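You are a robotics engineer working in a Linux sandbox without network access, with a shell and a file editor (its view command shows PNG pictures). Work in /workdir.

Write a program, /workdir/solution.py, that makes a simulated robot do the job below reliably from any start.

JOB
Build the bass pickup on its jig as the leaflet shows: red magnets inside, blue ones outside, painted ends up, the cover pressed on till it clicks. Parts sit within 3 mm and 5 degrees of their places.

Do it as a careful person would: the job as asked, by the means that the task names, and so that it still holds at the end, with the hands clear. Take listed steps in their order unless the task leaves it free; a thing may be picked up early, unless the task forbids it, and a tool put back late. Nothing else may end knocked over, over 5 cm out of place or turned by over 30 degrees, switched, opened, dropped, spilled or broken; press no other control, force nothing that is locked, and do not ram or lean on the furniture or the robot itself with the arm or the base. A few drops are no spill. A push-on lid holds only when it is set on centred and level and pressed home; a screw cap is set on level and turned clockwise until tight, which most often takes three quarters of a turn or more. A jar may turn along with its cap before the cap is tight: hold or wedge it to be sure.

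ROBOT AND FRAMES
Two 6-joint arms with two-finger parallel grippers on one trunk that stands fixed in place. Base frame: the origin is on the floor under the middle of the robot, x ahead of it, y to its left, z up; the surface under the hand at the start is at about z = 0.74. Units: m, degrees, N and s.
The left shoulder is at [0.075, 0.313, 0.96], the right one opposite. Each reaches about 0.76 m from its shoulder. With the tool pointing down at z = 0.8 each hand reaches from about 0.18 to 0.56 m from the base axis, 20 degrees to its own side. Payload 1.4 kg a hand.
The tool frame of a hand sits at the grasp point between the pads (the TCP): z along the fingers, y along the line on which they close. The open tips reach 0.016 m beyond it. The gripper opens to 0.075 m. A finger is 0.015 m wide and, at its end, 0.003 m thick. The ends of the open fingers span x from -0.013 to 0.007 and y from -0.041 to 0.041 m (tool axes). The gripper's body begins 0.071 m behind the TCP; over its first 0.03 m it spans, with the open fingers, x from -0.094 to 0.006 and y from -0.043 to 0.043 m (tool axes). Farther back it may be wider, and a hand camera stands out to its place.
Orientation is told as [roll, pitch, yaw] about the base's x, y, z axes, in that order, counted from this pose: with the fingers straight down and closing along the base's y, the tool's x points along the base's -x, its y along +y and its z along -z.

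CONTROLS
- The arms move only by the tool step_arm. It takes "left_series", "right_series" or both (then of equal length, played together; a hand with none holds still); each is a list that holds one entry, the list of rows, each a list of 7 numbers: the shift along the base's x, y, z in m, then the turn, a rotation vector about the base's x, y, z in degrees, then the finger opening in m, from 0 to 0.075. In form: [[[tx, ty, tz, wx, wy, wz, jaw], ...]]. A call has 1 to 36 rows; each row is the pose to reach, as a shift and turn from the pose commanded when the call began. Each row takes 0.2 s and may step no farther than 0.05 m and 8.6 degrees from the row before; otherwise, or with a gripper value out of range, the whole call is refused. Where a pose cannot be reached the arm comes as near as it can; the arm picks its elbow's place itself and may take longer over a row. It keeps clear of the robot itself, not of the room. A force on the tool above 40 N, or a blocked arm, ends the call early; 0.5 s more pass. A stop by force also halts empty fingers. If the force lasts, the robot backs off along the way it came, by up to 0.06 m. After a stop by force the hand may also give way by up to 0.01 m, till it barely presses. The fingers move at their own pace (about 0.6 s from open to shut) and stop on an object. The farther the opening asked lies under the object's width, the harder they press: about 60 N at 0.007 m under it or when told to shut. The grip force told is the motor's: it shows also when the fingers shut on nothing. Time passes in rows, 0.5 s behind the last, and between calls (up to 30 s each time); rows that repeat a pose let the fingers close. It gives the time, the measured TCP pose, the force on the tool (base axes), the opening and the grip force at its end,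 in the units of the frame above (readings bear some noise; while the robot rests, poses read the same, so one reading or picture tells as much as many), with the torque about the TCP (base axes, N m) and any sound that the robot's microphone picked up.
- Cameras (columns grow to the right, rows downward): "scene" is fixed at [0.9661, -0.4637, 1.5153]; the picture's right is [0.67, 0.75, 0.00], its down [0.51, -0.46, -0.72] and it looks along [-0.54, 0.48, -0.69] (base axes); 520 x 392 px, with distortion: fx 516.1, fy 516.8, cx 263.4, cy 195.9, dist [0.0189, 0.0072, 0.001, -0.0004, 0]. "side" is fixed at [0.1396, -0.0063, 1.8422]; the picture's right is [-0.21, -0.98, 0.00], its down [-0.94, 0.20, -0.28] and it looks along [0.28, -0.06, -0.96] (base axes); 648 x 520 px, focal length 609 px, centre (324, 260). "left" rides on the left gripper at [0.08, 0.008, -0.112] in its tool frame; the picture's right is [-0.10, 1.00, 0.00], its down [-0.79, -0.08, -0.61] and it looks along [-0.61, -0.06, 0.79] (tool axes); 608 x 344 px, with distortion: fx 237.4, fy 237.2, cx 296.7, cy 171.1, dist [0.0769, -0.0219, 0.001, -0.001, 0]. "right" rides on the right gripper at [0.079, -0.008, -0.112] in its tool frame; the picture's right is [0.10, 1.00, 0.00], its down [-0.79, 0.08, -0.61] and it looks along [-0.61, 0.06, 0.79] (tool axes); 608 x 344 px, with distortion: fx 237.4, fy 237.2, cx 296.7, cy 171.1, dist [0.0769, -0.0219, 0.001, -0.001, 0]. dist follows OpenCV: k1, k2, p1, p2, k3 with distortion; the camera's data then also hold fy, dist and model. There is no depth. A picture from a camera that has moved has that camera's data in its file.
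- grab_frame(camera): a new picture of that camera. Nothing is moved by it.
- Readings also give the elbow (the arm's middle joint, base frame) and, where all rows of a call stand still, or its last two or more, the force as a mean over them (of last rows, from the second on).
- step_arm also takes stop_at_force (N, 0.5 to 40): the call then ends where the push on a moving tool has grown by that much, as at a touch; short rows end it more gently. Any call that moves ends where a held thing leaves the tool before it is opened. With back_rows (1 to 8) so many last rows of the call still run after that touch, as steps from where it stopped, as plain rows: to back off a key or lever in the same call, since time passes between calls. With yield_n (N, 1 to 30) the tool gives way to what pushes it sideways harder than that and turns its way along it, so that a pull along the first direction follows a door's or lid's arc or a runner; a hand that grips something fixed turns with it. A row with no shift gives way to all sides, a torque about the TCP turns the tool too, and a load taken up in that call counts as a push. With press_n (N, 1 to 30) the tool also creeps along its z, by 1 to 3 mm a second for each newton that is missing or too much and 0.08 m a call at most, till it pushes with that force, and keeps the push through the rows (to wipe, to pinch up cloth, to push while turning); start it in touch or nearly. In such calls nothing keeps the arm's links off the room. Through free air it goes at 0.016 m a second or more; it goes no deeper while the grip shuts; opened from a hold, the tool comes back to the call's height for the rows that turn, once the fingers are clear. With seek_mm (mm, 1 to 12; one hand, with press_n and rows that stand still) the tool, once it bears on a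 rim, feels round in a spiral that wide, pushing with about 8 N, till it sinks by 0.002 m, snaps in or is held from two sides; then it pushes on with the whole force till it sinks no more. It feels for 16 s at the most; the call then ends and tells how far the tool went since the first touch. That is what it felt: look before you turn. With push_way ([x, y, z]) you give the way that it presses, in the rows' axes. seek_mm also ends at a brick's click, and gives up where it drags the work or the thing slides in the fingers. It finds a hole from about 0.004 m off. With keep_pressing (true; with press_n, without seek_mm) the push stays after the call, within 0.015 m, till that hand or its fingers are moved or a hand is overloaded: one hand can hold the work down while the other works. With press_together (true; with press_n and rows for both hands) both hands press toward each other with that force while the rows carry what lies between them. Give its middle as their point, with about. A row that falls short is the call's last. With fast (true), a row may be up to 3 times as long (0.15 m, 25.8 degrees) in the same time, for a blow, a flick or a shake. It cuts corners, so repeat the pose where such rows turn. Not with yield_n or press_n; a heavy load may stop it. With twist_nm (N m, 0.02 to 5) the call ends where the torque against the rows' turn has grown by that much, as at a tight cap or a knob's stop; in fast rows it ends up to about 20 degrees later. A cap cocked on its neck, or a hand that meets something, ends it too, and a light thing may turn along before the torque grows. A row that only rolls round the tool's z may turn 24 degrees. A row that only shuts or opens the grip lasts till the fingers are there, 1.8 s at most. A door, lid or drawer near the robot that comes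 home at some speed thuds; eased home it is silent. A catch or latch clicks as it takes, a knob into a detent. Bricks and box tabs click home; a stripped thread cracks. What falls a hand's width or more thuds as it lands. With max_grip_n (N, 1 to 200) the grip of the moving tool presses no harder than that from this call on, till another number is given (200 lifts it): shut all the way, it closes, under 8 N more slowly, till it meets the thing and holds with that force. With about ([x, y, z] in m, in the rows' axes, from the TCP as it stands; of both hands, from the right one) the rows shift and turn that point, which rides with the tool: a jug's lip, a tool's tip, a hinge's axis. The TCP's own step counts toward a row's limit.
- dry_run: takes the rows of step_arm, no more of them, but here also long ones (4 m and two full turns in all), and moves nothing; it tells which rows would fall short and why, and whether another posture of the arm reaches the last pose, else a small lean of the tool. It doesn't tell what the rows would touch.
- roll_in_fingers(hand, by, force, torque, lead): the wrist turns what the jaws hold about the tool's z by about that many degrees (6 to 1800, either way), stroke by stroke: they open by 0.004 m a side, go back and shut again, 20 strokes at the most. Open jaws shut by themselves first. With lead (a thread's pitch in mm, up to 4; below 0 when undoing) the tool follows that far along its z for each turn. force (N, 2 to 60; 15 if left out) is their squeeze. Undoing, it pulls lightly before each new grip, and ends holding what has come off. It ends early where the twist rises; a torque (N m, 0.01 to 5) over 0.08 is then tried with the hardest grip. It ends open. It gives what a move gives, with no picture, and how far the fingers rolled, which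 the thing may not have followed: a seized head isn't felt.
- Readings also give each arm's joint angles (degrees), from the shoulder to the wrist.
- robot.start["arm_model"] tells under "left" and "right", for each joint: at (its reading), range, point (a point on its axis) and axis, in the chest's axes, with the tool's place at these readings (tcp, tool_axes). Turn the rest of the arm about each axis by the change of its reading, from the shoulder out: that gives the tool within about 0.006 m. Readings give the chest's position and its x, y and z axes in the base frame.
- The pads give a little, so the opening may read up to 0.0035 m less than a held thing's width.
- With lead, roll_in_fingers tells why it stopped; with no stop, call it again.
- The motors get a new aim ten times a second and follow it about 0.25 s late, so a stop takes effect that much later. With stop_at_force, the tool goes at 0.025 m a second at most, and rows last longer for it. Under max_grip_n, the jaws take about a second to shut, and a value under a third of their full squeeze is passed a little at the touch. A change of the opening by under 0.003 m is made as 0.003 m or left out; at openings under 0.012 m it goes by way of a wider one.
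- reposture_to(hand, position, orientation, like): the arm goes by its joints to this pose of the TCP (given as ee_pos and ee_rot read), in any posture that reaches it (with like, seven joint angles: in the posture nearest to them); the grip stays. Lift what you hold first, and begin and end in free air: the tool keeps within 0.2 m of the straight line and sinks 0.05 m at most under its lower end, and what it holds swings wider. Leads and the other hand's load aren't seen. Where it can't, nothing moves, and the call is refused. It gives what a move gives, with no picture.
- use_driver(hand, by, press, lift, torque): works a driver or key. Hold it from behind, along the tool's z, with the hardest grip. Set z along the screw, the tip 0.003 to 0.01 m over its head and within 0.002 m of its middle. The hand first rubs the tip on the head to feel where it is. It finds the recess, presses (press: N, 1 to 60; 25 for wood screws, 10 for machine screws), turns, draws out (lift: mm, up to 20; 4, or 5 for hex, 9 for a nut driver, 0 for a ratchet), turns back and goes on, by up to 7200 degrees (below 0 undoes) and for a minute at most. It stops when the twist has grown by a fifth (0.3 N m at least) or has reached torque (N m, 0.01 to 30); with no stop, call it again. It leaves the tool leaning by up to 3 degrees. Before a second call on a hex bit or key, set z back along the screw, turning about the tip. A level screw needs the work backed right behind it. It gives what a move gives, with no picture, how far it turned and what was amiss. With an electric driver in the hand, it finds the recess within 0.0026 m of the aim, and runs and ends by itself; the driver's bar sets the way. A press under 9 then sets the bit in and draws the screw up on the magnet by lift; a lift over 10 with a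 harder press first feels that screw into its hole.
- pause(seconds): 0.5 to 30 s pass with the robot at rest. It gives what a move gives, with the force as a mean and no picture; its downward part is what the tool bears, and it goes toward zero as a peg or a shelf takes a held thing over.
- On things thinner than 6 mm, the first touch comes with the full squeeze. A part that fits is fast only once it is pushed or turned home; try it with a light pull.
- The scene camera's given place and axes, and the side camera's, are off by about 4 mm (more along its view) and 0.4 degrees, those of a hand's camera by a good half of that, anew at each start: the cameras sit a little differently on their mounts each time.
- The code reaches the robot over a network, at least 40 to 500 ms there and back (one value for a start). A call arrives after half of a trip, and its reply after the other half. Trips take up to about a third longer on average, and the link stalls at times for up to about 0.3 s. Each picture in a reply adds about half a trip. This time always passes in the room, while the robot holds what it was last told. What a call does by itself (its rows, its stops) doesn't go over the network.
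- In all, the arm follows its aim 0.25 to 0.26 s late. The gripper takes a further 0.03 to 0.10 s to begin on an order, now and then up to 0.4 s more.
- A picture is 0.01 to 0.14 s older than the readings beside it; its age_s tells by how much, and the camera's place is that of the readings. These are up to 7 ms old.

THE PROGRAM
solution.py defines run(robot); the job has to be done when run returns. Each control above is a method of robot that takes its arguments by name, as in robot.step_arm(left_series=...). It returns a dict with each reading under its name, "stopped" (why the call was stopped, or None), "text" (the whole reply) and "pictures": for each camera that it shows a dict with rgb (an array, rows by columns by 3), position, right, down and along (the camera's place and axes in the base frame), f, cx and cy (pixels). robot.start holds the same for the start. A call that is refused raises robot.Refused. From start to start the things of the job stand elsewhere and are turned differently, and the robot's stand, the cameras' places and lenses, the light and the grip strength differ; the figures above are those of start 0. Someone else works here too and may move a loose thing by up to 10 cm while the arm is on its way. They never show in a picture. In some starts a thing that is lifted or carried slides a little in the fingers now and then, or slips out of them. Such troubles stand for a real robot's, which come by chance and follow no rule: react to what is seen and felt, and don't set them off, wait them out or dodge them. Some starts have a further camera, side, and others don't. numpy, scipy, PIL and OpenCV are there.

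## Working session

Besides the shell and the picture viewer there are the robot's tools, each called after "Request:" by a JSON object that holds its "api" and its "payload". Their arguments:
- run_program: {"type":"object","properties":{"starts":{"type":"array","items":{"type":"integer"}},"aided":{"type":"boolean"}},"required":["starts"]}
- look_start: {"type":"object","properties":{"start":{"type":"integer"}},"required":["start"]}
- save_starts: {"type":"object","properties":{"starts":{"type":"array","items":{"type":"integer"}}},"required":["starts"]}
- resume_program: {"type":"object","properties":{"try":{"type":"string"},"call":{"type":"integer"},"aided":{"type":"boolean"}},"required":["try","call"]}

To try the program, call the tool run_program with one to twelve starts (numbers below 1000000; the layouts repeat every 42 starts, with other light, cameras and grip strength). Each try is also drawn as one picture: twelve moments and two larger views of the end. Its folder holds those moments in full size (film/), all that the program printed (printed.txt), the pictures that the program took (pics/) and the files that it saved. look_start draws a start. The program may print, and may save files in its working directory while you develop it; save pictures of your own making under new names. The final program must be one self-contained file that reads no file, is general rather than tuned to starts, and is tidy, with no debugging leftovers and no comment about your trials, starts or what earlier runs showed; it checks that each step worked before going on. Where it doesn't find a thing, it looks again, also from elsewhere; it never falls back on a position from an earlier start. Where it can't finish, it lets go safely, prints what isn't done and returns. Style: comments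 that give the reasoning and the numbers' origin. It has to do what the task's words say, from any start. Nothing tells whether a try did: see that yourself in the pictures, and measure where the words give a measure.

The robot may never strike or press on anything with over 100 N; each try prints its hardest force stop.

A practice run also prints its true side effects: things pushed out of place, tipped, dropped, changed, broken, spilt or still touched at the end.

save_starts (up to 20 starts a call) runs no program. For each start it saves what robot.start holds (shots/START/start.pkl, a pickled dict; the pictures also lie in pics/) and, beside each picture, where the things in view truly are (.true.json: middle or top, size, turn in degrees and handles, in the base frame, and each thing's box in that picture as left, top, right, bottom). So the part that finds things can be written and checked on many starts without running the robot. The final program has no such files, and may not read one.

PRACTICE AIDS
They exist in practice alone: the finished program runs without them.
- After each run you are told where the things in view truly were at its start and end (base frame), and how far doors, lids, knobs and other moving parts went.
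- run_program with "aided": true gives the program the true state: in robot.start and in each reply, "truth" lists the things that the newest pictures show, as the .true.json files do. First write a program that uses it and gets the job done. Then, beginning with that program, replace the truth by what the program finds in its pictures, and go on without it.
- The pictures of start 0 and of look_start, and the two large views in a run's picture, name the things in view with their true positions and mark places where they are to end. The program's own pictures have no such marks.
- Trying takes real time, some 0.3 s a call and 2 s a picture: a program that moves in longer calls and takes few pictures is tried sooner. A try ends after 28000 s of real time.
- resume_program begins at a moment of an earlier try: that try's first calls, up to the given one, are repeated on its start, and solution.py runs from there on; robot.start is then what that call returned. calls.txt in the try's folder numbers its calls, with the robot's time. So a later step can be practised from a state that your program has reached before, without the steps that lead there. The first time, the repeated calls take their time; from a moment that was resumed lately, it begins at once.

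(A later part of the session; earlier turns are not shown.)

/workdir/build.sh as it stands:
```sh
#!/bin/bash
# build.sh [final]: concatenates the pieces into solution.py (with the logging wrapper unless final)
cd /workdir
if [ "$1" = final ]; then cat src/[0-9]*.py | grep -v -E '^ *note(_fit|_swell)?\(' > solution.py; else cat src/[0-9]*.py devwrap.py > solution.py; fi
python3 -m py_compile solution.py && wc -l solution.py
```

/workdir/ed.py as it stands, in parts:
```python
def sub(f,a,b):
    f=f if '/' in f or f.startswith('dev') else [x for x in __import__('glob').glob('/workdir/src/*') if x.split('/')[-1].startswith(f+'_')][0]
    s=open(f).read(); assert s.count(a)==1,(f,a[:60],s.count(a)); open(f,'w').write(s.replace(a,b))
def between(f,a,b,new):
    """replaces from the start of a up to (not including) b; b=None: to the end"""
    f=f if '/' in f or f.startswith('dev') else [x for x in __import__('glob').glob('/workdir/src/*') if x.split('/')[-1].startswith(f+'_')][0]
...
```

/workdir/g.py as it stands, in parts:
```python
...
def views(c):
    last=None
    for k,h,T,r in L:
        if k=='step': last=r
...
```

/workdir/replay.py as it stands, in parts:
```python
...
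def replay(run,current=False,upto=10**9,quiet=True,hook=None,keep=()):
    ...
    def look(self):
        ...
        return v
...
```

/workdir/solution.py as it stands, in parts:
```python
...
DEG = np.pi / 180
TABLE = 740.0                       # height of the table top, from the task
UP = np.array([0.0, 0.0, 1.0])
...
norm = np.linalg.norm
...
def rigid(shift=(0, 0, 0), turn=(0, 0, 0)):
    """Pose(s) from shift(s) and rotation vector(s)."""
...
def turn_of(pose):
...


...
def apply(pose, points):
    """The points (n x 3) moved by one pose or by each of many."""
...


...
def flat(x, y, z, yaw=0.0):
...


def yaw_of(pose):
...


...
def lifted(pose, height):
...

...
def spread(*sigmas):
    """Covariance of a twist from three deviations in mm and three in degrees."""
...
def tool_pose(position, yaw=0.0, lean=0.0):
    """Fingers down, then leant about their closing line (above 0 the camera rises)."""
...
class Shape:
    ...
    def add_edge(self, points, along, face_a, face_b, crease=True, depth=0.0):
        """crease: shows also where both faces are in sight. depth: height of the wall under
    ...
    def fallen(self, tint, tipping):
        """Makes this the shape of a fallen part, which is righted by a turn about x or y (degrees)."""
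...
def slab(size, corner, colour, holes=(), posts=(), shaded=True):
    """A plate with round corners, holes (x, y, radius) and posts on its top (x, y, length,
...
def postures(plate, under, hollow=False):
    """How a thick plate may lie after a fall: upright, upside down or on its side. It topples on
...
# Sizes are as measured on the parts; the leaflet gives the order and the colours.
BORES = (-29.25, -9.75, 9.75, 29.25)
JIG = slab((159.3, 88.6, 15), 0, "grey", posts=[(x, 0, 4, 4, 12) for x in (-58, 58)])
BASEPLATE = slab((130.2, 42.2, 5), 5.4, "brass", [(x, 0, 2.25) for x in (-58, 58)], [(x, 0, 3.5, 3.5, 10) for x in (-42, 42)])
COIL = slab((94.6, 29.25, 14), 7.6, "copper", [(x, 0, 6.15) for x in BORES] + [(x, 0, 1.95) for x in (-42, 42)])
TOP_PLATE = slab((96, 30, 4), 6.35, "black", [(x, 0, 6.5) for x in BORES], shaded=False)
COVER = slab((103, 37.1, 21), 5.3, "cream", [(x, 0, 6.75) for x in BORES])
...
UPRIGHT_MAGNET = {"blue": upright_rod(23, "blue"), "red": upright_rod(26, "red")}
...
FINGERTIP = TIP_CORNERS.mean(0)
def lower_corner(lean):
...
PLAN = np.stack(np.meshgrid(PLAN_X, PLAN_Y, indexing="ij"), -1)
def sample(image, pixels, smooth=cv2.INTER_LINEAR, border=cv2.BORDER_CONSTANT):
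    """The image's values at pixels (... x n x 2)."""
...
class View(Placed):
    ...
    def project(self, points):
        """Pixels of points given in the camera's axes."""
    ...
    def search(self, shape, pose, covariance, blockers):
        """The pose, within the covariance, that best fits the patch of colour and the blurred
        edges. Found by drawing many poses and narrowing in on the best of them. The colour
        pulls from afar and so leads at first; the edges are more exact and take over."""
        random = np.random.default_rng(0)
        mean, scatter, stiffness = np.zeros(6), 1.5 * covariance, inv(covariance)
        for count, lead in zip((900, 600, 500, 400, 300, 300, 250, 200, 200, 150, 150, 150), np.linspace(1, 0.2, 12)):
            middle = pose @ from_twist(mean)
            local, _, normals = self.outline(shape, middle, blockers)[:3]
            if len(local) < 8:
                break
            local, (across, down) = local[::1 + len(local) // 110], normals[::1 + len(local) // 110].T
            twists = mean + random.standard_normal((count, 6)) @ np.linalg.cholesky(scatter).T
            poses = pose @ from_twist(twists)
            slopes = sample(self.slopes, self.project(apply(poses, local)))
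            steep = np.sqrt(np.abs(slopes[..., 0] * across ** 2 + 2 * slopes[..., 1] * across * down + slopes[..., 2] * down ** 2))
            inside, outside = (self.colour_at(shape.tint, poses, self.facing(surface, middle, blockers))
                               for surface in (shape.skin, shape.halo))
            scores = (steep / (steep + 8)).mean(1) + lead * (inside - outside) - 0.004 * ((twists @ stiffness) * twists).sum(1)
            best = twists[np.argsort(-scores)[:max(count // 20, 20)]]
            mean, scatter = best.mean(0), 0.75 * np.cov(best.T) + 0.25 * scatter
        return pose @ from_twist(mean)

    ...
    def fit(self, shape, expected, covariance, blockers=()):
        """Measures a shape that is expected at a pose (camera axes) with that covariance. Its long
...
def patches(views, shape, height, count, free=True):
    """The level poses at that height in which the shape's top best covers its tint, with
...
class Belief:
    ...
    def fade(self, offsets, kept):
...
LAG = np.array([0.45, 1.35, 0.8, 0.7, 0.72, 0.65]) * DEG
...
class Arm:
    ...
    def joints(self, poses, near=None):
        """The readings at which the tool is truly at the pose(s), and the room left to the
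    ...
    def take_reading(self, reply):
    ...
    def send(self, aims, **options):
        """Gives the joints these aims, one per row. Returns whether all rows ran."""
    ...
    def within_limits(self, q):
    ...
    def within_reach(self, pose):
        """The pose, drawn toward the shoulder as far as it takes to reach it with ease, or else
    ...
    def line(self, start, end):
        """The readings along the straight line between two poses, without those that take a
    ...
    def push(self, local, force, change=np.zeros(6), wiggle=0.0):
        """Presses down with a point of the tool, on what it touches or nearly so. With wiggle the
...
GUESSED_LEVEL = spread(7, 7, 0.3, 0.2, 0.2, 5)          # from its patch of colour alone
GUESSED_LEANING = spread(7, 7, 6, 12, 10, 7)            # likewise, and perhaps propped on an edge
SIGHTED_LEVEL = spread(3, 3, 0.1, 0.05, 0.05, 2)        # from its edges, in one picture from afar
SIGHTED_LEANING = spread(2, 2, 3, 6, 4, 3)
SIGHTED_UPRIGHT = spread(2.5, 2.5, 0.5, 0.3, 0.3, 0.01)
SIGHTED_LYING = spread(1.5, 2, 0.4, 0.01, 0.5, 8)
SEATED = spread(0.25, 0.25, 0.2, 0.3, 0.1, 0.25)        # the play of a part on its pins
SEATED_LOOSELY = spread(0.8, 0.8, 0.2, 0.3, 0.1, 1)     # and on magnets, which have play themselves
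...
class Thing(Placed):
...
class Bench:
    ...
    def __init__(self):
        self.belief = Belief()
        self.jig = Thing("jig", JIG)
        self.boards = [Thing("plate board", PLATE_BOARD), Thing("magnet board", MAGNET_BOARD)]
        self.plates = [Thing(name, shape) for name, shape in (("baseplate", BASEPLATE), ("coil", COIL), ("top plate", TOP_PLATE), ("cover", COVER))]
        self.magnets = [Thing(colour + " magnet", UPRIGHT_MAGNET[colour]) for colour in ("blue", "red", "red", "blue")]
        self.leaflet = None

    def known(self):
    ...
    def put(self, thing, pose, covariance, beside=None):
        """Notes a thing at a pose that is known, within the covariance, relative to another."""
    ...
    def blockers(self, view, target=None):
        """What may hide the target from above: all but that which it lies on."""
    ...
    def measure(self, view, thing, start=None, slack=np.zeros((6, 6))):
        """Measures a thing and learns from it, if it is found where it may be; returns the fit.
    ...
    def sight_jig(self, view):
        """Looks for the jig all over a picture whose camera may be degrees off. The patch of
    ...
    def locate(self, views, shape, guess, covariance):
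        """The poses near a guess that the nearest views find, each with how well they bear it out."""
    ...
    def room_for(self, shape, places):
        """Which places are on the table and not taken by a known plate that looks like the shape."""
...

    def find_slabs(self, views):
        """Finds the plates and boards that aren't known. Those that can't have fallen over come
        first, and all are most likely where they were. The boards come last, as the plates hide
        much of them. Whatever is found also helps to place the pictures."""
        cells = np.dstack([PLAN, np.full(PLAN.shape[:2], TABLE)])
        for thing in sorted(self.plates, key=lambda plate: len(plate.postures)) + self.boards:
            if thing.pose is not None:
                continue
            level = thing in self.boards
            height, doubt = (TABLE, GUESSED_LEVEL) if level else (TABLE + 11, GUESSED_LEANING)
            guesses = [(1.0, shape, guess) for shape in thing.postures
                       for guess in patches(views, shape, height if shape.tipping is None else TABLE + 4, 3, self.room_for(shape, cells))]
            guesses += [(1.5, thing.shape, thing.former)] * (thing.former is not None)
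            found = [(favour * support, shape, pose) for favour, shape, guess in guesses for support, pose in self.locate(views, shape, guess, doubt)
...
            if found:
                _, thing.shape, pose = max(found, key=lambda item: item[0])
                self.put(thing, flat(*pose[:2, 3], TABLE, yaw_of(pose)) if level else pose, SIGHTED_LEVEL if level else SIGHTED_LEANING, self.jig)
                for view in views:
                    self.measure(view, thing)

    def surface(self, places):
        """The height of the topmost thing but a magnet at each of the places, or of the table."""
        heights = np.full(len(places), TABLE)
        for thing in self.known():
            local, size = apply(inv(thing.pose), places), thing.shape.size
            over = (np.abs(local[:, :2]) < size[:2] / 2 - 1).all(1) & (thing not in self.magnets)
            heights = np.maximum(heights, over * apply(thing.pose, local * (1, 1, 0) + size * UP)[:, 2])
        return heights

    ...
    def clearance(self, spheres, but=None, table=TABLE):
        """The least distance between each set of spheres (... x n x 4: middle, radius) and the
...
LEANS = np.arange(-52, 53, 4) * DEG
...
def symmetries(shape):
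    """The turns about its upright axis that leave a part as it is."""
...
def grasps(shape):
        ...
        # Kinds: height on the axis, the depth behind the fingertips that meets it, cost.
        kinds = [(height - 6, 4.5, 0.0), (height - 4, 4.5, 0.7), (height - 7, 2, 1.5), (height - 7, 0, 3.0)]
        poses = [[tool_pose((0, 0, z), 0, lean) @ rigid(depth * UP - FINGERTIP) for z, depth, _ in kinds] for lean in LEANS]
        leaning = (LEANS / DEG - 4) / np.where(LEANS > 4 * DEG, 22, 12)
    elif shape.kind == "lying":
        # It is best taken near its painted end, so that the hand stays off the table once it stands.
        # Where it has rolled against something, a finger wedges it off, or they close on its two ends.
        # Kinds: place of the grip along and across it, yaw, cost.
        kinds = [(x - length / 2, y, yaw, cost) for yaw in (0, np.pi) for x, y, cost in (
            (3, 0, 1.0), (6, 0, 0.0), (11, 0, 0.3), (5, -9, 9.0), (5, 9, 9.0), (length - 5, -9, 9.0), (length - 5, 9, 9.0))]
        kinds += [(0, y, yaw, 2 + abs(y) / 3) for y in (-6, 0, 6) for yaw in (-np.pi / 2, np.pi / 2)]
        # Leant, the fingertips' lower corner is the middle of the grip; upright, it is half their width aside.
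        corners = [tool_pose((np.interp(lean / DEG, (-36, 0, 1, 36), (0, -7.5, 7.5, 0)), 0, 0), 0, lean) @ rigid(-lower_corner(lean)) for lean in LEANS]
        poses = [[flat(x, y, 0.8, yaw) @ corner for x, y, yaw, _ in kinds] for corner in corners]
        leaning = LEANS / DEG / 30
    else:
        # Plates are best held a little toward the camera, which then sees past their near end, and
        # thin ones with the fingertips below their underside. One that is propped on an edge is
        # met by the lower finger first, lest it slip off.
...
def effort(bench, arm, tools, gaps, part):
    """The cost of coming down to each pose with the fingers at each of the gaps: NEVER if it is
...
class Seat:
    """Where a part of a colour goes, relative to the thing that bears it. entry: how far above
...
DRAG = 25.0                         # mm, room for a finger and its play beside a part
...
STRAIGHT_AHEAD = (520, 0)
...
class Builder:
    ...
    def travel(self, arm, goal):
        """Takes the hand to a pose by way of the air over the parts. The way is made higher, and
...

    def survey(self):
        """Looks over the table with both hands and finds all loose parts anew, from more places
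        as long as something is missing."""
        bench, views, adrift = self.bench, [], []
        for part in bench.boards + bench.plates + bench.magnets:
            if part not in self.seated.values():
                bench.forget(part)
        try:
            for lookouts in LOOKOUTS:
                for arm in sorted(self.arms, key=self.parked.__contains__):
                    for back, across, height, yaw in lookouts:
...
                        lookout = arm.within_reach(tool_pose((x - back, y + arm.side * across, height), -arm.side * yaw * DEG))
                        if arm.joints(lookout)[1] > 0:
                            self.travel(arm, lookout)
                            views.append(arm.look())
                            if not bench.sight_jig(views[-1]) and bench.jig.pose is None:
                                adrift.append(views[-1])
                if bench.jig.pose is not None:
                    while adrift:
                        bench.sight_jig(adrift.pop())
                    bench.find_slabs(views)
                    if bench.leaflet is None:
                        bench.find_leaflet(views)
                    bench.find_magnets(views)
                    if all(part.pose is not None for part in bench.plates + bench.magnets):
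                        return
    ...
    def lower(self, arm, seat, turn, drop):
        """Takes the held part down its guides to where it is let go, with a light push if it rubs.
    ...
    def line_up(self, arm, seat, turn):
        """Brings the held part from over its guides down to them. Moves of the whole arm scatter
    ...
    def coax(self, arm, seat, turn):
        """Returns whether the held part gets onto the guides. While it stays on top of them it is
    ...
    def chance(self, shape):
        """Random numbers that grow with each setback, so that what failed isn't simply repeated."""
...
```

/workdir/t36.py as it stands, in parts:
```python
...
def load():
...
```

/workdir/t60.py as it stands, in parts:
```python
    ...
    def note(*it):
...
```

```bash
cd /workdir && cat > t70.py <<'EOF'
import ast,collections,re
s=open('solution.py').read();t=ast.parse(s)
loads=collections.Counter(n.id for n in ast.walk(t) if isinstance(n,ast.Name) and isinstance(n.ctx,ast.Load))
attrs=collections.Counter(n.attr for n in ast.walk(t) if isinstance(n,ast.Attribute) and isinstance(n.ctx,ast.Load))
for n in t.body:
    names=[n.name] if isinstance(n,(ast.FunctionDef,ast.ClassDef)) else [x.id for x in ast.walk(n) if isinstance(x,ast.Name) and isinstance(x.ctx,ast.Store)] if isinstance(n,ast.Assign) else [a.asname or a.name for a in n.names] if isinstance(n,(ast.Import,ast.ImportFrom)) else []
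    for x in names:
        if not loads[x]:print('unused',x)
for c in t.body:
    if isinstance(c,ast.ClassDef):
        for f in c.body:
            if isinstance(f,ast.FunctionDef) and not attrs[f.name] and not f.name.startswith('__'):print('unused method',c.name,f.name)
for n in ast.walk(t):
    if isinstance(n,ast.Attribute) and isinstance(n.ctx,ast.Store) and not attrs[n.attr]:print('unused attr',n.attr,n.lineno)
    if isinstance(n,ast.FunctionDef):
        L={x.id for x in ast.walk(n) if isinstance(x,ast.Name) and isinstance(x.ctx,ast.Load)}
        for v in {x.id for x in ast.walk(n) if isinstance(x,ast.Name) and isinstance(x.ctx,ast.Store)}|{a.arg for a in n.args.args}:
            if v not in L and v not in('_','self'):print('unused local',n.name,v)
EOF
python t70.py; grep -n -v -E '^ *note' src/*.py | awk -F: '{l=$0; sub(/^[^:]*:[^:]*:/,"",l); if (length(l) > 120) print length(l) " " $0}' | sed 's#src/##'
```

```text
127 1_base.py:198:    shape.add_edge(out * 4.2 + length * UP, along, out - 0.45 * UP, out - 0.45 * UP)    # where, seen aslant, the shade changes
126 1_base.py:242:    return [plate, over.fallen(under, (0, 112)), slab((length, height, width), 0, plate.colour).fallen(plate.colour, (50, 0))]
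126 1_base.py:248:BASEPLATE = slab((130.2, 42.2, 5), 5.4, "brass", [(x, 0, 2.25) for x in (-58, 58)], [(x, 0, 3.5, 3.5, 10) for x in (-42, 42)])
125 1_base.py:304:        inner = [(np.interp(z, (-18, 0, 3, 12), (-28.7, -17.3, -14.9, -6.7)), side * gap / 2, z) for z in range(10, -13, -2)]
135 1_base.py:320:        spheres += [(x, side * (inner + radius), z, radius) for x in np.linspace(back + radius, front - radius, 4) for side in (-1, 1)]
123 2_view.py:59:        self.slopes = np.dstack([(a * b).sum(2) * self.clear for a, b in ((across, across), (across, down), (down, down))])
128 2_view.py:148:        outward = np.sign(((self.project(apply(pose, local + face_a + face_b)) - pixels) * normals).sum(1)) * (sees_a != sees_b)
131 2_view.py:190:            steep = np.sqrt(np.abs(slopes[..., 0] * across ** 2 + 2 * slopes[..., 1] * across * down + slopes[..., 2] * down ** 2))
127 2_view.py:193:            scores = (steep / (steep + 8)).mean(1) + lead * (inside - outside) - 0.004 * ((twists @ stiffness) * twists).sum(1)
133 3_arm.py:82:            error = np.concatenate([(poses - pose)[..., :3, 3], 200 * turn_of(poses @ np.swapaxes(pose * [1, 1, 1, 0], -1, -2))], -1)
127 3_arm.py:120:        return np.concatenate([middles, np.broadcast_to(np.r_[in_tool[:, 3], 36, 36][:, None], middles.shape[:-1] + (1,))], -1)
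122 3_arm.py:159:        self.belief.fade(self.sag, np.exp(-0.015 - np.abs(self.q - q).max() / (40 * DEG) - abs(self.weight - weight) / 2))
123 3_arm.py:173:            chain += list(np.linspace(chain[-1], aim, int(max(norm(step[:3]) / 45, norm(step[3:]) / (7.5 * DEG))) + 2)[1:])
123 3_arm.py:236:                self.take_reading(self.call("reposture_to", hand=self.name, position=(self.command[:3, 3] / 1000).tolist(),
122 3_arm.py:301:        circles = np.c_[np.zeros((count, 3)), widths * np.cos(rounds), widths * np.sin(rounds), 2 * np.cos(0.75 * rounds)]
133 3_arm.py:302:        return self.send(self.within_limits(np.vstack([np.linspace(self.aim, aim, 4)[1:], aim + circles * LAG * (wiggle > 0), aim])))
131 3_arm.py:319:        box = [(x, y, z) for x in np.linspace(-length / 2, length / 2, 9) for y in (-width / 2, 0, width / 2) for z in (0, height)]
148 4_world.py:43:        self.plates = [Thing(name, shape) for name, shape in (("baseplate", BASEPLATE), ("coil", COIL), ("top plate", TOP_PLATE), ("cover", COVER))]
132 4_world.py:100:            fits.append(view.fit(JIG, guess, spread(5, 5, 2, 3, 3, 5) + np.outer(away, away) * 0.06 ** 2, self.blockers(view, jig)))
127 4_world.py:120:                    check = other.polish(shape, expected, expected, spread(1.5, 1.5, 1.5, 0.7, 0.7, 0.7), self.blockers(other))
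138 4_world.py:144:                       for guess in patches(views, shape, height if shape.tipping is None else TABLE + 4, 3, self.room_for(shape, cells))]
149 4_world.py:146:            found = [(favour * support, shape, pose) for favour, shape, guess in guesses for support, pose in self.locate(views, shape, guess, doubt)
137 4_world.py:147:                     if support > (0.6 if shape.tipping is None else 1.3) and self.room_for(shape, apply(pose, shape.corners(-8))).all()]
146 4_world.py:151:                self.put(thing, flat(*pose[:2, 3], TABLE, yaw_of(pose)) if level else pose, SIGHTED_LEVEL if level else SIGHTED_LEANING, self.jig)
137 4_world.py:217:        return [(support, pose) for guess in tried for support, pose in self.locate(views, shape, guess, SIGHTED_LYING) if support > 0.6]
129 4_world.py:221:        for find, shapes, doubt in ((self.standing, UPRIGHT_MAGNET, SIGHTED_UPRIGHT), (self.lying, LYING_MAGNET, SIGHTED_LYING)):
125 4_world.py:226:                    taken = any(norm((magnet.pose - pose)[:2, 3]) < 10 for magnet in self.magnets if magnet.pose is not None)
124 5_plan.py:35:        poses = [[tool_pose((0, 0, z), 0, lean) @ rigid(depth * UP - FINGERTIP) for z, depth, _ in kinds] for lean in LEANS]
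124 5_plan.py:42:            (3, 0, 1.0), (6, 0, 0.0), (11, 0, 0.3), (5, -9, 9.0), (5, 9, 9.0), (length - 5, -9, 9.0), (length - 5, 9, 9.0))]
152 5_plan.py:45:        corners = [tool_pose((np.interp(lean / DEG, (-36, 0, 1, 36), (0, -7.5, 7.5, 0)), 0, 0), 0, lean) @ rigid(-lower_corner(lean)) for lean in LEANS]
125 5_plan.py:56:        places = [(-10, 0), (-18, 0.4), (-2, 0.5), (8, 1.5), (-27, 2.5), (20, 4), (10 - length / 2, 6), (length / 2 - 10, 6)]
137 5_plan.py:58:        poses = [[tool_pose((x, y, z + 7.5 * abs(np.sin(lean))), 0, lean) @ rigid(-FINGERTIP) for x, y, z, _ in kinds] for lean in LEANS]
121 5_plan.py:77:        cost = (np.maximum(12 - room, 0) / 5) ** 2 + np.maximum(6.5 - room, 0) ** 2 + np.maximum(3.5 - spare, 0) ** 2 / 2
125 5_plan.py:174:            onward = min((there[arm] + grasps(part.shape)[1] + puts[arm, seat]).min() for arm in arms for seat in ends[part])
123 5_plan.py:176:            down = {arm: cost if part.shape.kind == "lying" else cost.min(1, keepdims=True) for arm, cost in there.items()}
123 6_job.py:49:            "magnets": [Seat(colour, coil, flat(x, 0, 0), 14) for x, colour in zip(BORES, ("blue", "red", "red", "blue"))],
138 6_job.py:71:            up, down = np.vstack([arm.q, arm.line(start, out)]), np.vstack([arm.line(over, goal), arm.within_limits(arm.joints(goal)[0])])
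121 6_job.py:107:                        x, y = (STRAIGHT_AHEAD if bench.jig.pose is None else bench.jig.pose[:2, 3]) - 3 * self.chance(2)
127 6_job.py:108:                        lookout = arm.within_reach(tool_pose((x - back, y + arm.side * across, height), -arm.side * yaw * DEG))
130 6_job.py:136:                if arm.load.shape.kind == "plate" or bench.clearance(foot[None]) > 15:      # a bore's rim can pass for a magnet's
132 6_job.py:253:        costs = effort(self.bench, arm, tools, arm.load_width + PLAY_TO_LEAVE, None) + slanting + 1.5 * (drops[:, None] - seat.drop)
144 6_job.py:268:            if self.line_up(arm, first, aim) and all(self.coax(arm, guide, aim) for guide in seat.guides) and self.lower(arm, seat, turn, drop):
140 6_job.py:390:            tools = symmetries(part.shape)[:, None] @ [tool_pose(height * UP, yaw, lean) @ rigid(-tip) for lean, tip in zip(LEANS, corners)]
137 6_job.py:391:            costs = effort(self.bench, arm, lifted(part.pose @ tools, 1), [gap], part) + (LEANS / (15 * DEG)) ** 2 + yaw + self.chance(1)
141 6_job.py:433:            if not arm.push(corner, 4, arm.joints(rigid(distance * way) @ start)[0] - arm.q) or (arm.pose() - start)[:3, 3] @ way > DRAG - 5:
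124 6_job.py:454:        parts = [part for part in bench.plates + bench.magnets if part.pose is not None and part not in self.seated.values()
139 6_job.py:483:            seat = min((seat for seat in seats if seat.colour == part.shape.colour), key=lambda seat: norm((seat.pose - part.pose)[:2, 3]))
```

```bash
cd /workdir && cat > e_wrap.py <<'EOF'
from ed import *
sub('1','''    shape.add_edge(out * 4.2 + length * UP, along, out - 0.45 * UP, out - 0.45 * UP)    # where, seen aslant, the shade changes
''','''    aslant = out - 0.45 * UP        # only from such a slant does the end's shade change at this ring
    shape.add_edge(out * 4.2 + length * UP, along, aslant, aslant)
''')
sub('1','''    return [plate, over.fallen(under, (0, 112)), slab((length, height, width), 0, plate.colour).fallen(plate.colour, (50, 0))]
''','''    on_side = slab((length, height, width), 0, plate.colour)
    return [plate, over.fallen(under, (0, 112)), on_side.fallen(plate.colour, (50, 0))]
''')
sub('1','''[(x, 0, 2.25) for x in (-58, 58)], [(x, 0, 3.5''','''[(x, 0, 2.25) for x in (-58, 58)],
                 posts=[(x, 0, 3.5''')
sub('1','''side * gap / 2, z) for z in range(10, -13, -2)]''','''side * gap / 2, z)
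                 for z in range(10, -13, -2)]''')
sub('1','''        spheres += [(x, side * (inner + radius), z, radius) for x in''','''        spheres += [(x, side * (inner + radius), z, radius)
                    for x in''')
sub('2','''        self.slopes = np.dstack([(a * b).sum(2) * self.clear for a, b in ((across, across), (across, down), (down, down))])
''','''        self.slopes = np.dstack([square.sum(2) * self.clear for square in (across * across, across * down, down * down)])
'''.replace('square.sum(2) * self.clear for square','term.sum(2) * self.clear for term'))
sub('2','''        outward = np.sign(((self.project(apply(pose, local + face_a + face_b)) - pixels) * normals).sum(1)) * (sees_a != sees_b)
''','''        beyond = self.project(apply(pose, local + face_a + face_b)) - pixels
        outward = np.sign((beyond * normals).sum(1)) * (sees_a != sees_b)
''')
sub('2','''            slopes = sample(self.slopes, self.project(apply(poses, local)))
            steep = np.sqrt(np.abs(slopes[..., 0] * across ** 2 + 2 * slopes[..., 1] * across * down + slopes[..., 2] * down ** 2))
''','''            xx, xy, yy = np.moveaxis(sample(self.slopes, self.project(apply(poses, local))), -1, 0)
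            steep = np.sqrt(np.abs(xx * across ** 2 + 2 * xy * across * down + yy * down ** 2))
''')
sub('2','''            scores = (steep / (steep + 8)).mean(1) + lead * (inside - outside) - 0.004 * ((twists @ stiffness) * twists).sum(1)
''','''            surprise = ((twists @ stiffness) * twists).sum(1)
            scores = (steep / (steep + 8)).mean(1) + lead * (inside - outside) - 0.004 * surprise
''')
sub('3','''            error = np.concatenate([(poses - pose)[..., :3, 3], 200 * turn_of(poses @ np.swapaxes(pose * [1, 1, 1, 0], -1, -2))], -1)
''','''            turn = turn_of(poses @ np.swapaxes(pose * [1, 1, 1, 0], -1, -2))
            error = np.concatenate([(poses - pose)[..., :3, 3], 200 * turn], -1)       # turns count at a hand's length
''')
sub('3','''        return np.concatenate([middles, np.broadcast_to(np.r_[in_tool[:, 3], 36, 36][:, None], middles.shape[:-1] + (1,))], -1)
''','''        radii = np.broadcast_to(np.r_[in_tool[:, 3], 36, 36], middles.shape[:-1])
        return np.concatenate([middles, radii[..., None]], -1)
''')
sub('3','''        self.belief.fade(self.sag, np.exp(-0.015 - np.abs(self.q - q).max() / (40 * DEG) - abs(self.weight - weight) / 2))
''','''        change = 0.015 + np.abs(self.q - q).max() / (40 * DEG) + abs(self.weight - weight) / 2
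        self.belief.fade(self.sag, np.exp(-change))
''')
sub('3','''            chain += list(np.linspace(chain[-1], aim, int(max(norm(step[:3]) / 45, norm(step[3:]) / (7.5 * DEG))) + 2)[1:])
''','''            count = int(max(norm(step[:3]) / 45, norm(step[3:]) / (7.5 * DEG))) + 1
            chain += list(np.linspace(chain[-1], aim, count + 1)[1:])
''')
sub('3','''                self.take_reading(self.call("reposture_to", hand=self.name, position=(self.command[:3, 3] / 1000).tolist(),
                                            orientation=angles.tolist(), like=self.reply[self.name + "_joint angles"]))
''','''                reply = self.call("reposture_to", hand=self.name, position=(self.command[:3, 3] / 1000).tolist(),
                                  orientation=angles.tolist(), like=self.reply[self.name + "_joint angles"])
                self.take_reading(reply)
''')
sub('3','''        circles = np.c_[np.zeros((count, 3)), widths * np.cos(rounds), widths * np.sin(rounds), 2 * np.cos(0.75 * rounds)]
        return self.send(self.within_limits(np.vstack([np.linspace(self.aim, aim, 4)[1:], aim + circles * LAG * (wiggle > 0), aim])))
''','''        wrist = np.c_[widths * np.cos(rounds), widths * np.sin(rounds), 2 * np.cos(0.75 * rounds)]
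        circles = np.c_[np.zeros((count, 3)), wrist] * LAG * (wiggle > 0)
        return self.send(self.within_limits(np.vstack([np.linspace(self.aim, aim, 4)[1:], aim + circles, aim])))
''')
sub('3','''        box = [(x, y, z) for x in np.linspace(-length / 2, length / 2, 9) for y in (-width / 2, 0, width / 2) for z in (0, height)]
''','''        box = list(product(np.linspace(-length / 2, length / 2, 9), (-width / 2, 0, width / 2), (0, height)))
''')
sub('4','''        self.plates = [Thing(name, shape) for name, shape in (("baseplate", BASEPLATE), ("coil", COIL), ("top plate", TOP_PLATE), ("cover", COVER))]
''','''        self.plates = [Thing("baseplate", BASEPLATE), Thing("coil", COIL),
                       Thing("top plate", TOP_PLATE), Thing("cover", COVER)]
''')
sub('4','''            fits.append(view.fit(JIG, guess, spread(5, 5, 2, 3, 3, 5) + np.outer(away, away) * 0.06 ** 2, self.blockers(view, jig)))
''','''            doubt = spread(5, 5, 2, 3, 3, 5) + np.outer(away, away) * 0.06 ** 2
            fits.append(view.fit(JIG, guess, doubt, self.blockers(view, jig)))
''')
sub('4','''spread(1.5, 1.5, 1.5, 0.7, 0.7, 0.7), self.blockers(other))''','''BETWEEN_VIEWS, self.blockers(other))''')
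sub('4','''SEATED = spread(0.25''','''BETWEEN_VIEWS = spread(1.5, 1.5, 1.5, 0.7, 0.7, 0.7)    # from where another picture shows it
SEATED = spread(0.25''')
between('4','    def find_slabs(self, views):','    def surface(self','''    def sightings(self, views, thing):
        """Where a plate or a board may be (support, shape, pose). It is most likely where it was,
        and least likely overturned. One view that shows it all and well gives 0.7 of support."""
        cells, found = np.dstack([PLAN, np.full(PLAN.shape[:2], TABLE)]), []
        height, doubt = (TABLE, GUESSED_LEVEL) if thing in self.boards else (TABLE + 11, GUESSED_LEANING)
        guesses = [(1.0, shape, guess) for shape in thing.postures for guess in patches(
            views, shape, height if shape.tipping is None else TABLE + 4, 3, self.room_for(shape, cells))]
        guesses += [(1.5, thing.shape, thing.former)] * (thing.former is not None)
        for favour, shape, guess in guesses:
            least = 0.6 if shape.tipping is None else 1.3
            found += [(favour * support, shape, pose) for support, pose in self.locate(views, shape, guess, doubt)
                      if support > least and self.room_for(shape, apply(pose, shape.corners(-8))).all()]
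        note("slabs", thing.name, [(round(s, 2), thing.postures.index(h), p[:3, 3].round()) for s, h, p in found])
        return found

    def find_slabs(self, views):
        """Finds the plates and boards that aren't known. Those that can't have fallen over come
        first; the boards come last, as the plates hide much of them. Whatever is found also
        helps to place the pictures."""
        for thing in sorted(self.plates, key=lambda plate: len(plate.postures)) + self.boards:
            found = self.sightings(views, thing) if thing.pose is None else []
            if found:
                _, thing.shape, pose = max(found, key=lambda item: item[0])
                if thing in self.boards:
                    self.put(thing, flat(*pose[:2, 3], TABLE, yaw_of(pose)), SIGHTED_LEVEL, self.jig)
                else:
                    self.put(thing, pose, SIGHTED_LEANING, self.jig)
                for view in views:
                    self.measure(view, thing)

''')
sub('4','''        return [(support, pose) for guess in tried for support, pose in self.locate(views, shape, guess, SIGHTED_LYING) if support > 0.6]
''','''        found = [item for guess in tried for item in self.locate(views, shape, guess, SIGHTED_LYING)]
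        return [(support, pose) for support, pose in found if support > 0.6]
''')
sub('4','''(self.standing, UPRIGHT_MAGNET, SIGHTED_UPRIGHT), (self.lying''','''(self.standing, UPRIGHT_MAGNET, SIGHTED_UPRIGHT),
                                    (self.lying''')
sub('4','''                    taken = any(norm((magnet.pose - pose)[:2, 3]) < 10 for magnet in self.magnets if magnet.pose is not None)
''','''                    taken = any(norm((magnet.pose - pose)[:2, 3]) < 10
                                for magnet in self.magnets if magnet.pose is not None)
''')
sub('5','''rigid(depth * UP - FINGERTIP) for z, depth, _ in kinds] for lean in LEANS]''','''rigid(depth * UP - FINGERTIP) for z, depth, _ in kinds]
                 for lean in LEANS]''')
sub('5','''        kinds = [(x - length / 2, y, yaw, cost) for yaw in (0, np.pi) for x, y, cost in (
            (3, 0, 1.0), (6, 0, 0.0), (11, 0, 0.3), (5, -9, 9.0), (5, 9, 9.0), (length - 5, -9, 9.0), (length - 5, 9, 9.0))]
''','''        places = [(3, 0, 1.0), (6, 0, 0.0), (11, 0, 0.3)] + [(x, y, 9.0) for x in (5, length - 5) for y in (-9, 9)]
        kinds = [(x - length / 2, y, yaw, cost) for yaw in (0, np.pi) for x, y, cost in places]
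''')
sub('5','''        corners = [tool_pose((np.interp(lean / DEG, (-36, 0, 1, 36), (0, -7.5, 7.5, 0)), 0, 0), 0, lean) @ rigid(-lower_corner(lean)) for lean in LEANS]
''','''        asides = np.interp(LEANS / DEG, (-36, 0, 1, 36), (0, -7.5, 7.5, 0))
        corners = [tool_pose((x, 0, 0), 0, lean) @ rigid(-lower_corner(lean)) for x, lean in zip(asides, LEANS)]
''')
sub('5','''(-27, 2.5), (20, 4), (10 - length / 2, 6)''','''(-27, 2.5), (20, 4),
                  (10 - length / 2, 6)''')
sub('5','''rigid(-FINGERTIP) for x, y, z, _ in kinds] for lean in LEANS]''','''rigid(-FINGERTIP) for x, y, z, _ in kinds]
                 for lean in LEANS]''')
sub('5','''        cost = (np.maximum(12 - room, 0) / 5) ** 2 + np.maximum(6.5 - room, 0) ** 2 + np.maximum(3.5 - spare, 0) ** 2 / 2
''','''        cost = ((12 - room).clip(0) / 5) ** 2 + (6.5 - room).clip(0) ** 2 + (3.5 - spare).clip(0) ** 2 / 2
''')
sub('5','''puts[arm, seat]).min() for arm in arms for seat in ends[part])''','''puts[arm, seat]).min()
                         for arm in arms for seat in ends[part])''')
sub('5','''cost.min(1, keepdims=True) for arm, cost in there.items()}''','''cost.min(1, keepdims=True)
                    for arm, cost in there.items()}''')
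sub('6','''            "magnets": [Seat(colour, coil, flat(x, 0, 0), 14) for x, colour in zip(BORES, ("blue", "red", "red", "blue"))],
''','''            "magnets": [Seat(colour, coil, flat(x, 0, 0), 14) for x, colour in zip(BORES, MAGNET_ROW)],
''')
sub('4','''for colour in ("blue", "red", "red", "blue")]''','''for colour in MAGNET_ROW]''')
sub('1','''BORES = (-29.25, -9.75, 9.75, 29.25)
''','''BORES = (-29.25, -9.75, 9.75, 29.25)
MAGNET_ROW = ("blue", "red", "red", "blue")
''')
sub('6','''            up, down = np.vstack([arm.q, arm.line(start, out)]), np.vstack([arm.line(over, goal), arm.within_limits(arm.joints(goal)[0])])
''','''            up = np.vstack([arm.q, arm.line(start, out)])
            down = np.vstack([arm.line(over, goal), arm.within_limits(arm.joints(goal)[0])])
''')
sub('6','''                    for back, across, height, yaw in lookouts:
                        x, y = (STRAIGHT_AHEAD if bench.jig.pose is None else bench.jig.pose[:2, 3]) - 3 * self.chance(2)
                        lookout = arm.within_reach(tool_pose((x - back, y + arm.side * across, height), -arm.side * yaw * DEG))
                        if arm.joints(lookout)[1] > 0:
                            self.travel(arm, lookout)
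                            views.append(arm.look())
                            if not bench.sight_jig(views[-1]) and bench.jig.pose is None:
                                adrift.append(views[-1])
''','''                    for lookout in lookouts:
                        if self.go_to_lookout(arm, *lookout):
                            views.append(arm.look())
                            if not bench.sight_jig(views[-1]) and bench.jig.pose is None:
                                adrift.append(views[-1])
''')
sub('6','''    def survey(self):
''','''    def go_to_lookout(self, arm, back, across, height, yaw):
        """Returns whether the hand could be taken there, or nearly."""
        jig = self.bench.jig.pose
        x, y = (STRAIGHT_AHEAD if jig is None else jig[:2, 3]) - 3 * self.chance(2)
        pose = arm.within_reach(tool_pose((x - back, y + arm.side * across, height), -arm.side * yaw * DEG))
        if arm.joints(pose)[1] <= 0:
            return False
        self.travel(arm, pose)
        return True

    def survey(self):
''')
sub('6','''                if arm.load.shape.kind == "plate" or bench.clearance(foot[None]) > 15:      # a bore's rim can pass for a magnet's
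''','''                # A magnet is measured only in the open, as a bore's rim can pass for its own.
                if arm.load.shape.kind == "plate" or bench.clearance(foot[None]) > 15:
''')
sub('6','''None) + slanting + 1.5 * (drops[:, None] - seat.drop)
''','''None) + slanting
        costs += 1.5 * (drops[:, None] - seat.drop)
''')
sub('6','''            if self.line_up(arm, first, aim) and all(self.coax(arm, guide, aim) for guide in seat.guides) and self.lower(arm, seat, turn, drop):
''','''            if (self.line_up(arm, first, aim) and all(self.coax(arm, guide, aim) for guide in seat.guides)
                    and self.lower(arm, seat, turn, drop)):
''')
sub('6','''            tools = symmetries(part.shape)[:, None] @ [tool_pose(height * UP, yaw, lean) @ rigid(-tip) for lean, tip in zip(LEANS, corners)]
            costs = effort(self.bench, arm, lifted(part.pose @ tools, 1), [gap], part) + (LEANS / (15 * DEG)) ** 2 + yaw + self.chance(1)
''','''            leant = [tool_pose(height * UP, yaw, lean) @ rigid(-tip) for lean, tip in zip(LEANS, corners)]
            tools = symmetries(part.shape)[:, None] @ leant
            costs = effort(self.bench, arm, lifted(part.pose @ tools, 1), [gap], part)
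            costs = costs + (LEANS / (15 * DEG)) ** 2 + yaw + self.chance(1)
''')
sub('6','''            if not arm.push(corner, 4, arm.joints(rigid(distance * way) @ start)[0] - arm.q) or (arm.pose() - start)[:3, 3] @ way > DRAG - 5:
''','''            ahead = arm.joints(rigid(distance * way) @ start)[0]
            if not arm.push(corner, 4, ahead - arm.q) or (arm.pose() - start)[:3, 3] @ way > DRAG - 5:
''')
sub('6','''        parts = [part for part in bench.plates + bench.magnets if part.pose is not None and part not in self.seated.values()
                 and any(''','''        parts = [part for part in bench.plates + bench.magnets if part.pose is not None
                 and part not in self.seated.values() and any(''')
sub('6','''            seat = min((seat for seat in seats if seat.colour == part.shape.colour), key=lambda seat: norm((seat.pose - part.pose)[:2, 3]))
''','''            seat = min((seat for seat in seats if seat.colour == part.shape.colour),
                       key=lambda seat: norm((seat.pose - part.pose)[:2, 3]))
''')
EOF
python e_wrap.py && ./build.sh final && python t70.py; awk '{ if (length($0) > 120) print FNR": "$0 }' solution.py
cat > t71.py <<'EOF'
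"""t71.py run...: does the present src send the same commands as the run did?"""
import sys,numpy as np
from replay import replay
for run in sys.argv[1:]:
    sent=[]
    def hook(g):
        oc=g['Arm'].call
        def call(self,control,**kw):sent.append((control,kw));return oc(self,control,**kw)
        g['Arm'].call=call
    g=replay(run,True,hook=hook);worst=0;first=None
    for k,((c,kw),(c0,kw0,_)) in enumerate(zip(sent,g['L'][1:])):
        for key in kw:
            if key.endswith('series'):
                a,b=np.array(kw[key]),np.array(kw0.get(key,0));d=np.abs(a-b).max() if a.shape==b.shape else 99
                worst=max(worst,d);first=first or (k+1 if d>1e-4 else None)
    print(run,len(sent),len(g['L'])-1,worst,first)
EOF
python t71.py 042_start215 & python t71.py 042_start213; wait
```

```text
2004 solution.py
042_start215 317 317 0 None
042_start213 405 405 0 None
```

```bash
cd /workdir && ./build.sh && cp -r src src_043
```

```text
2165 solution.py
```

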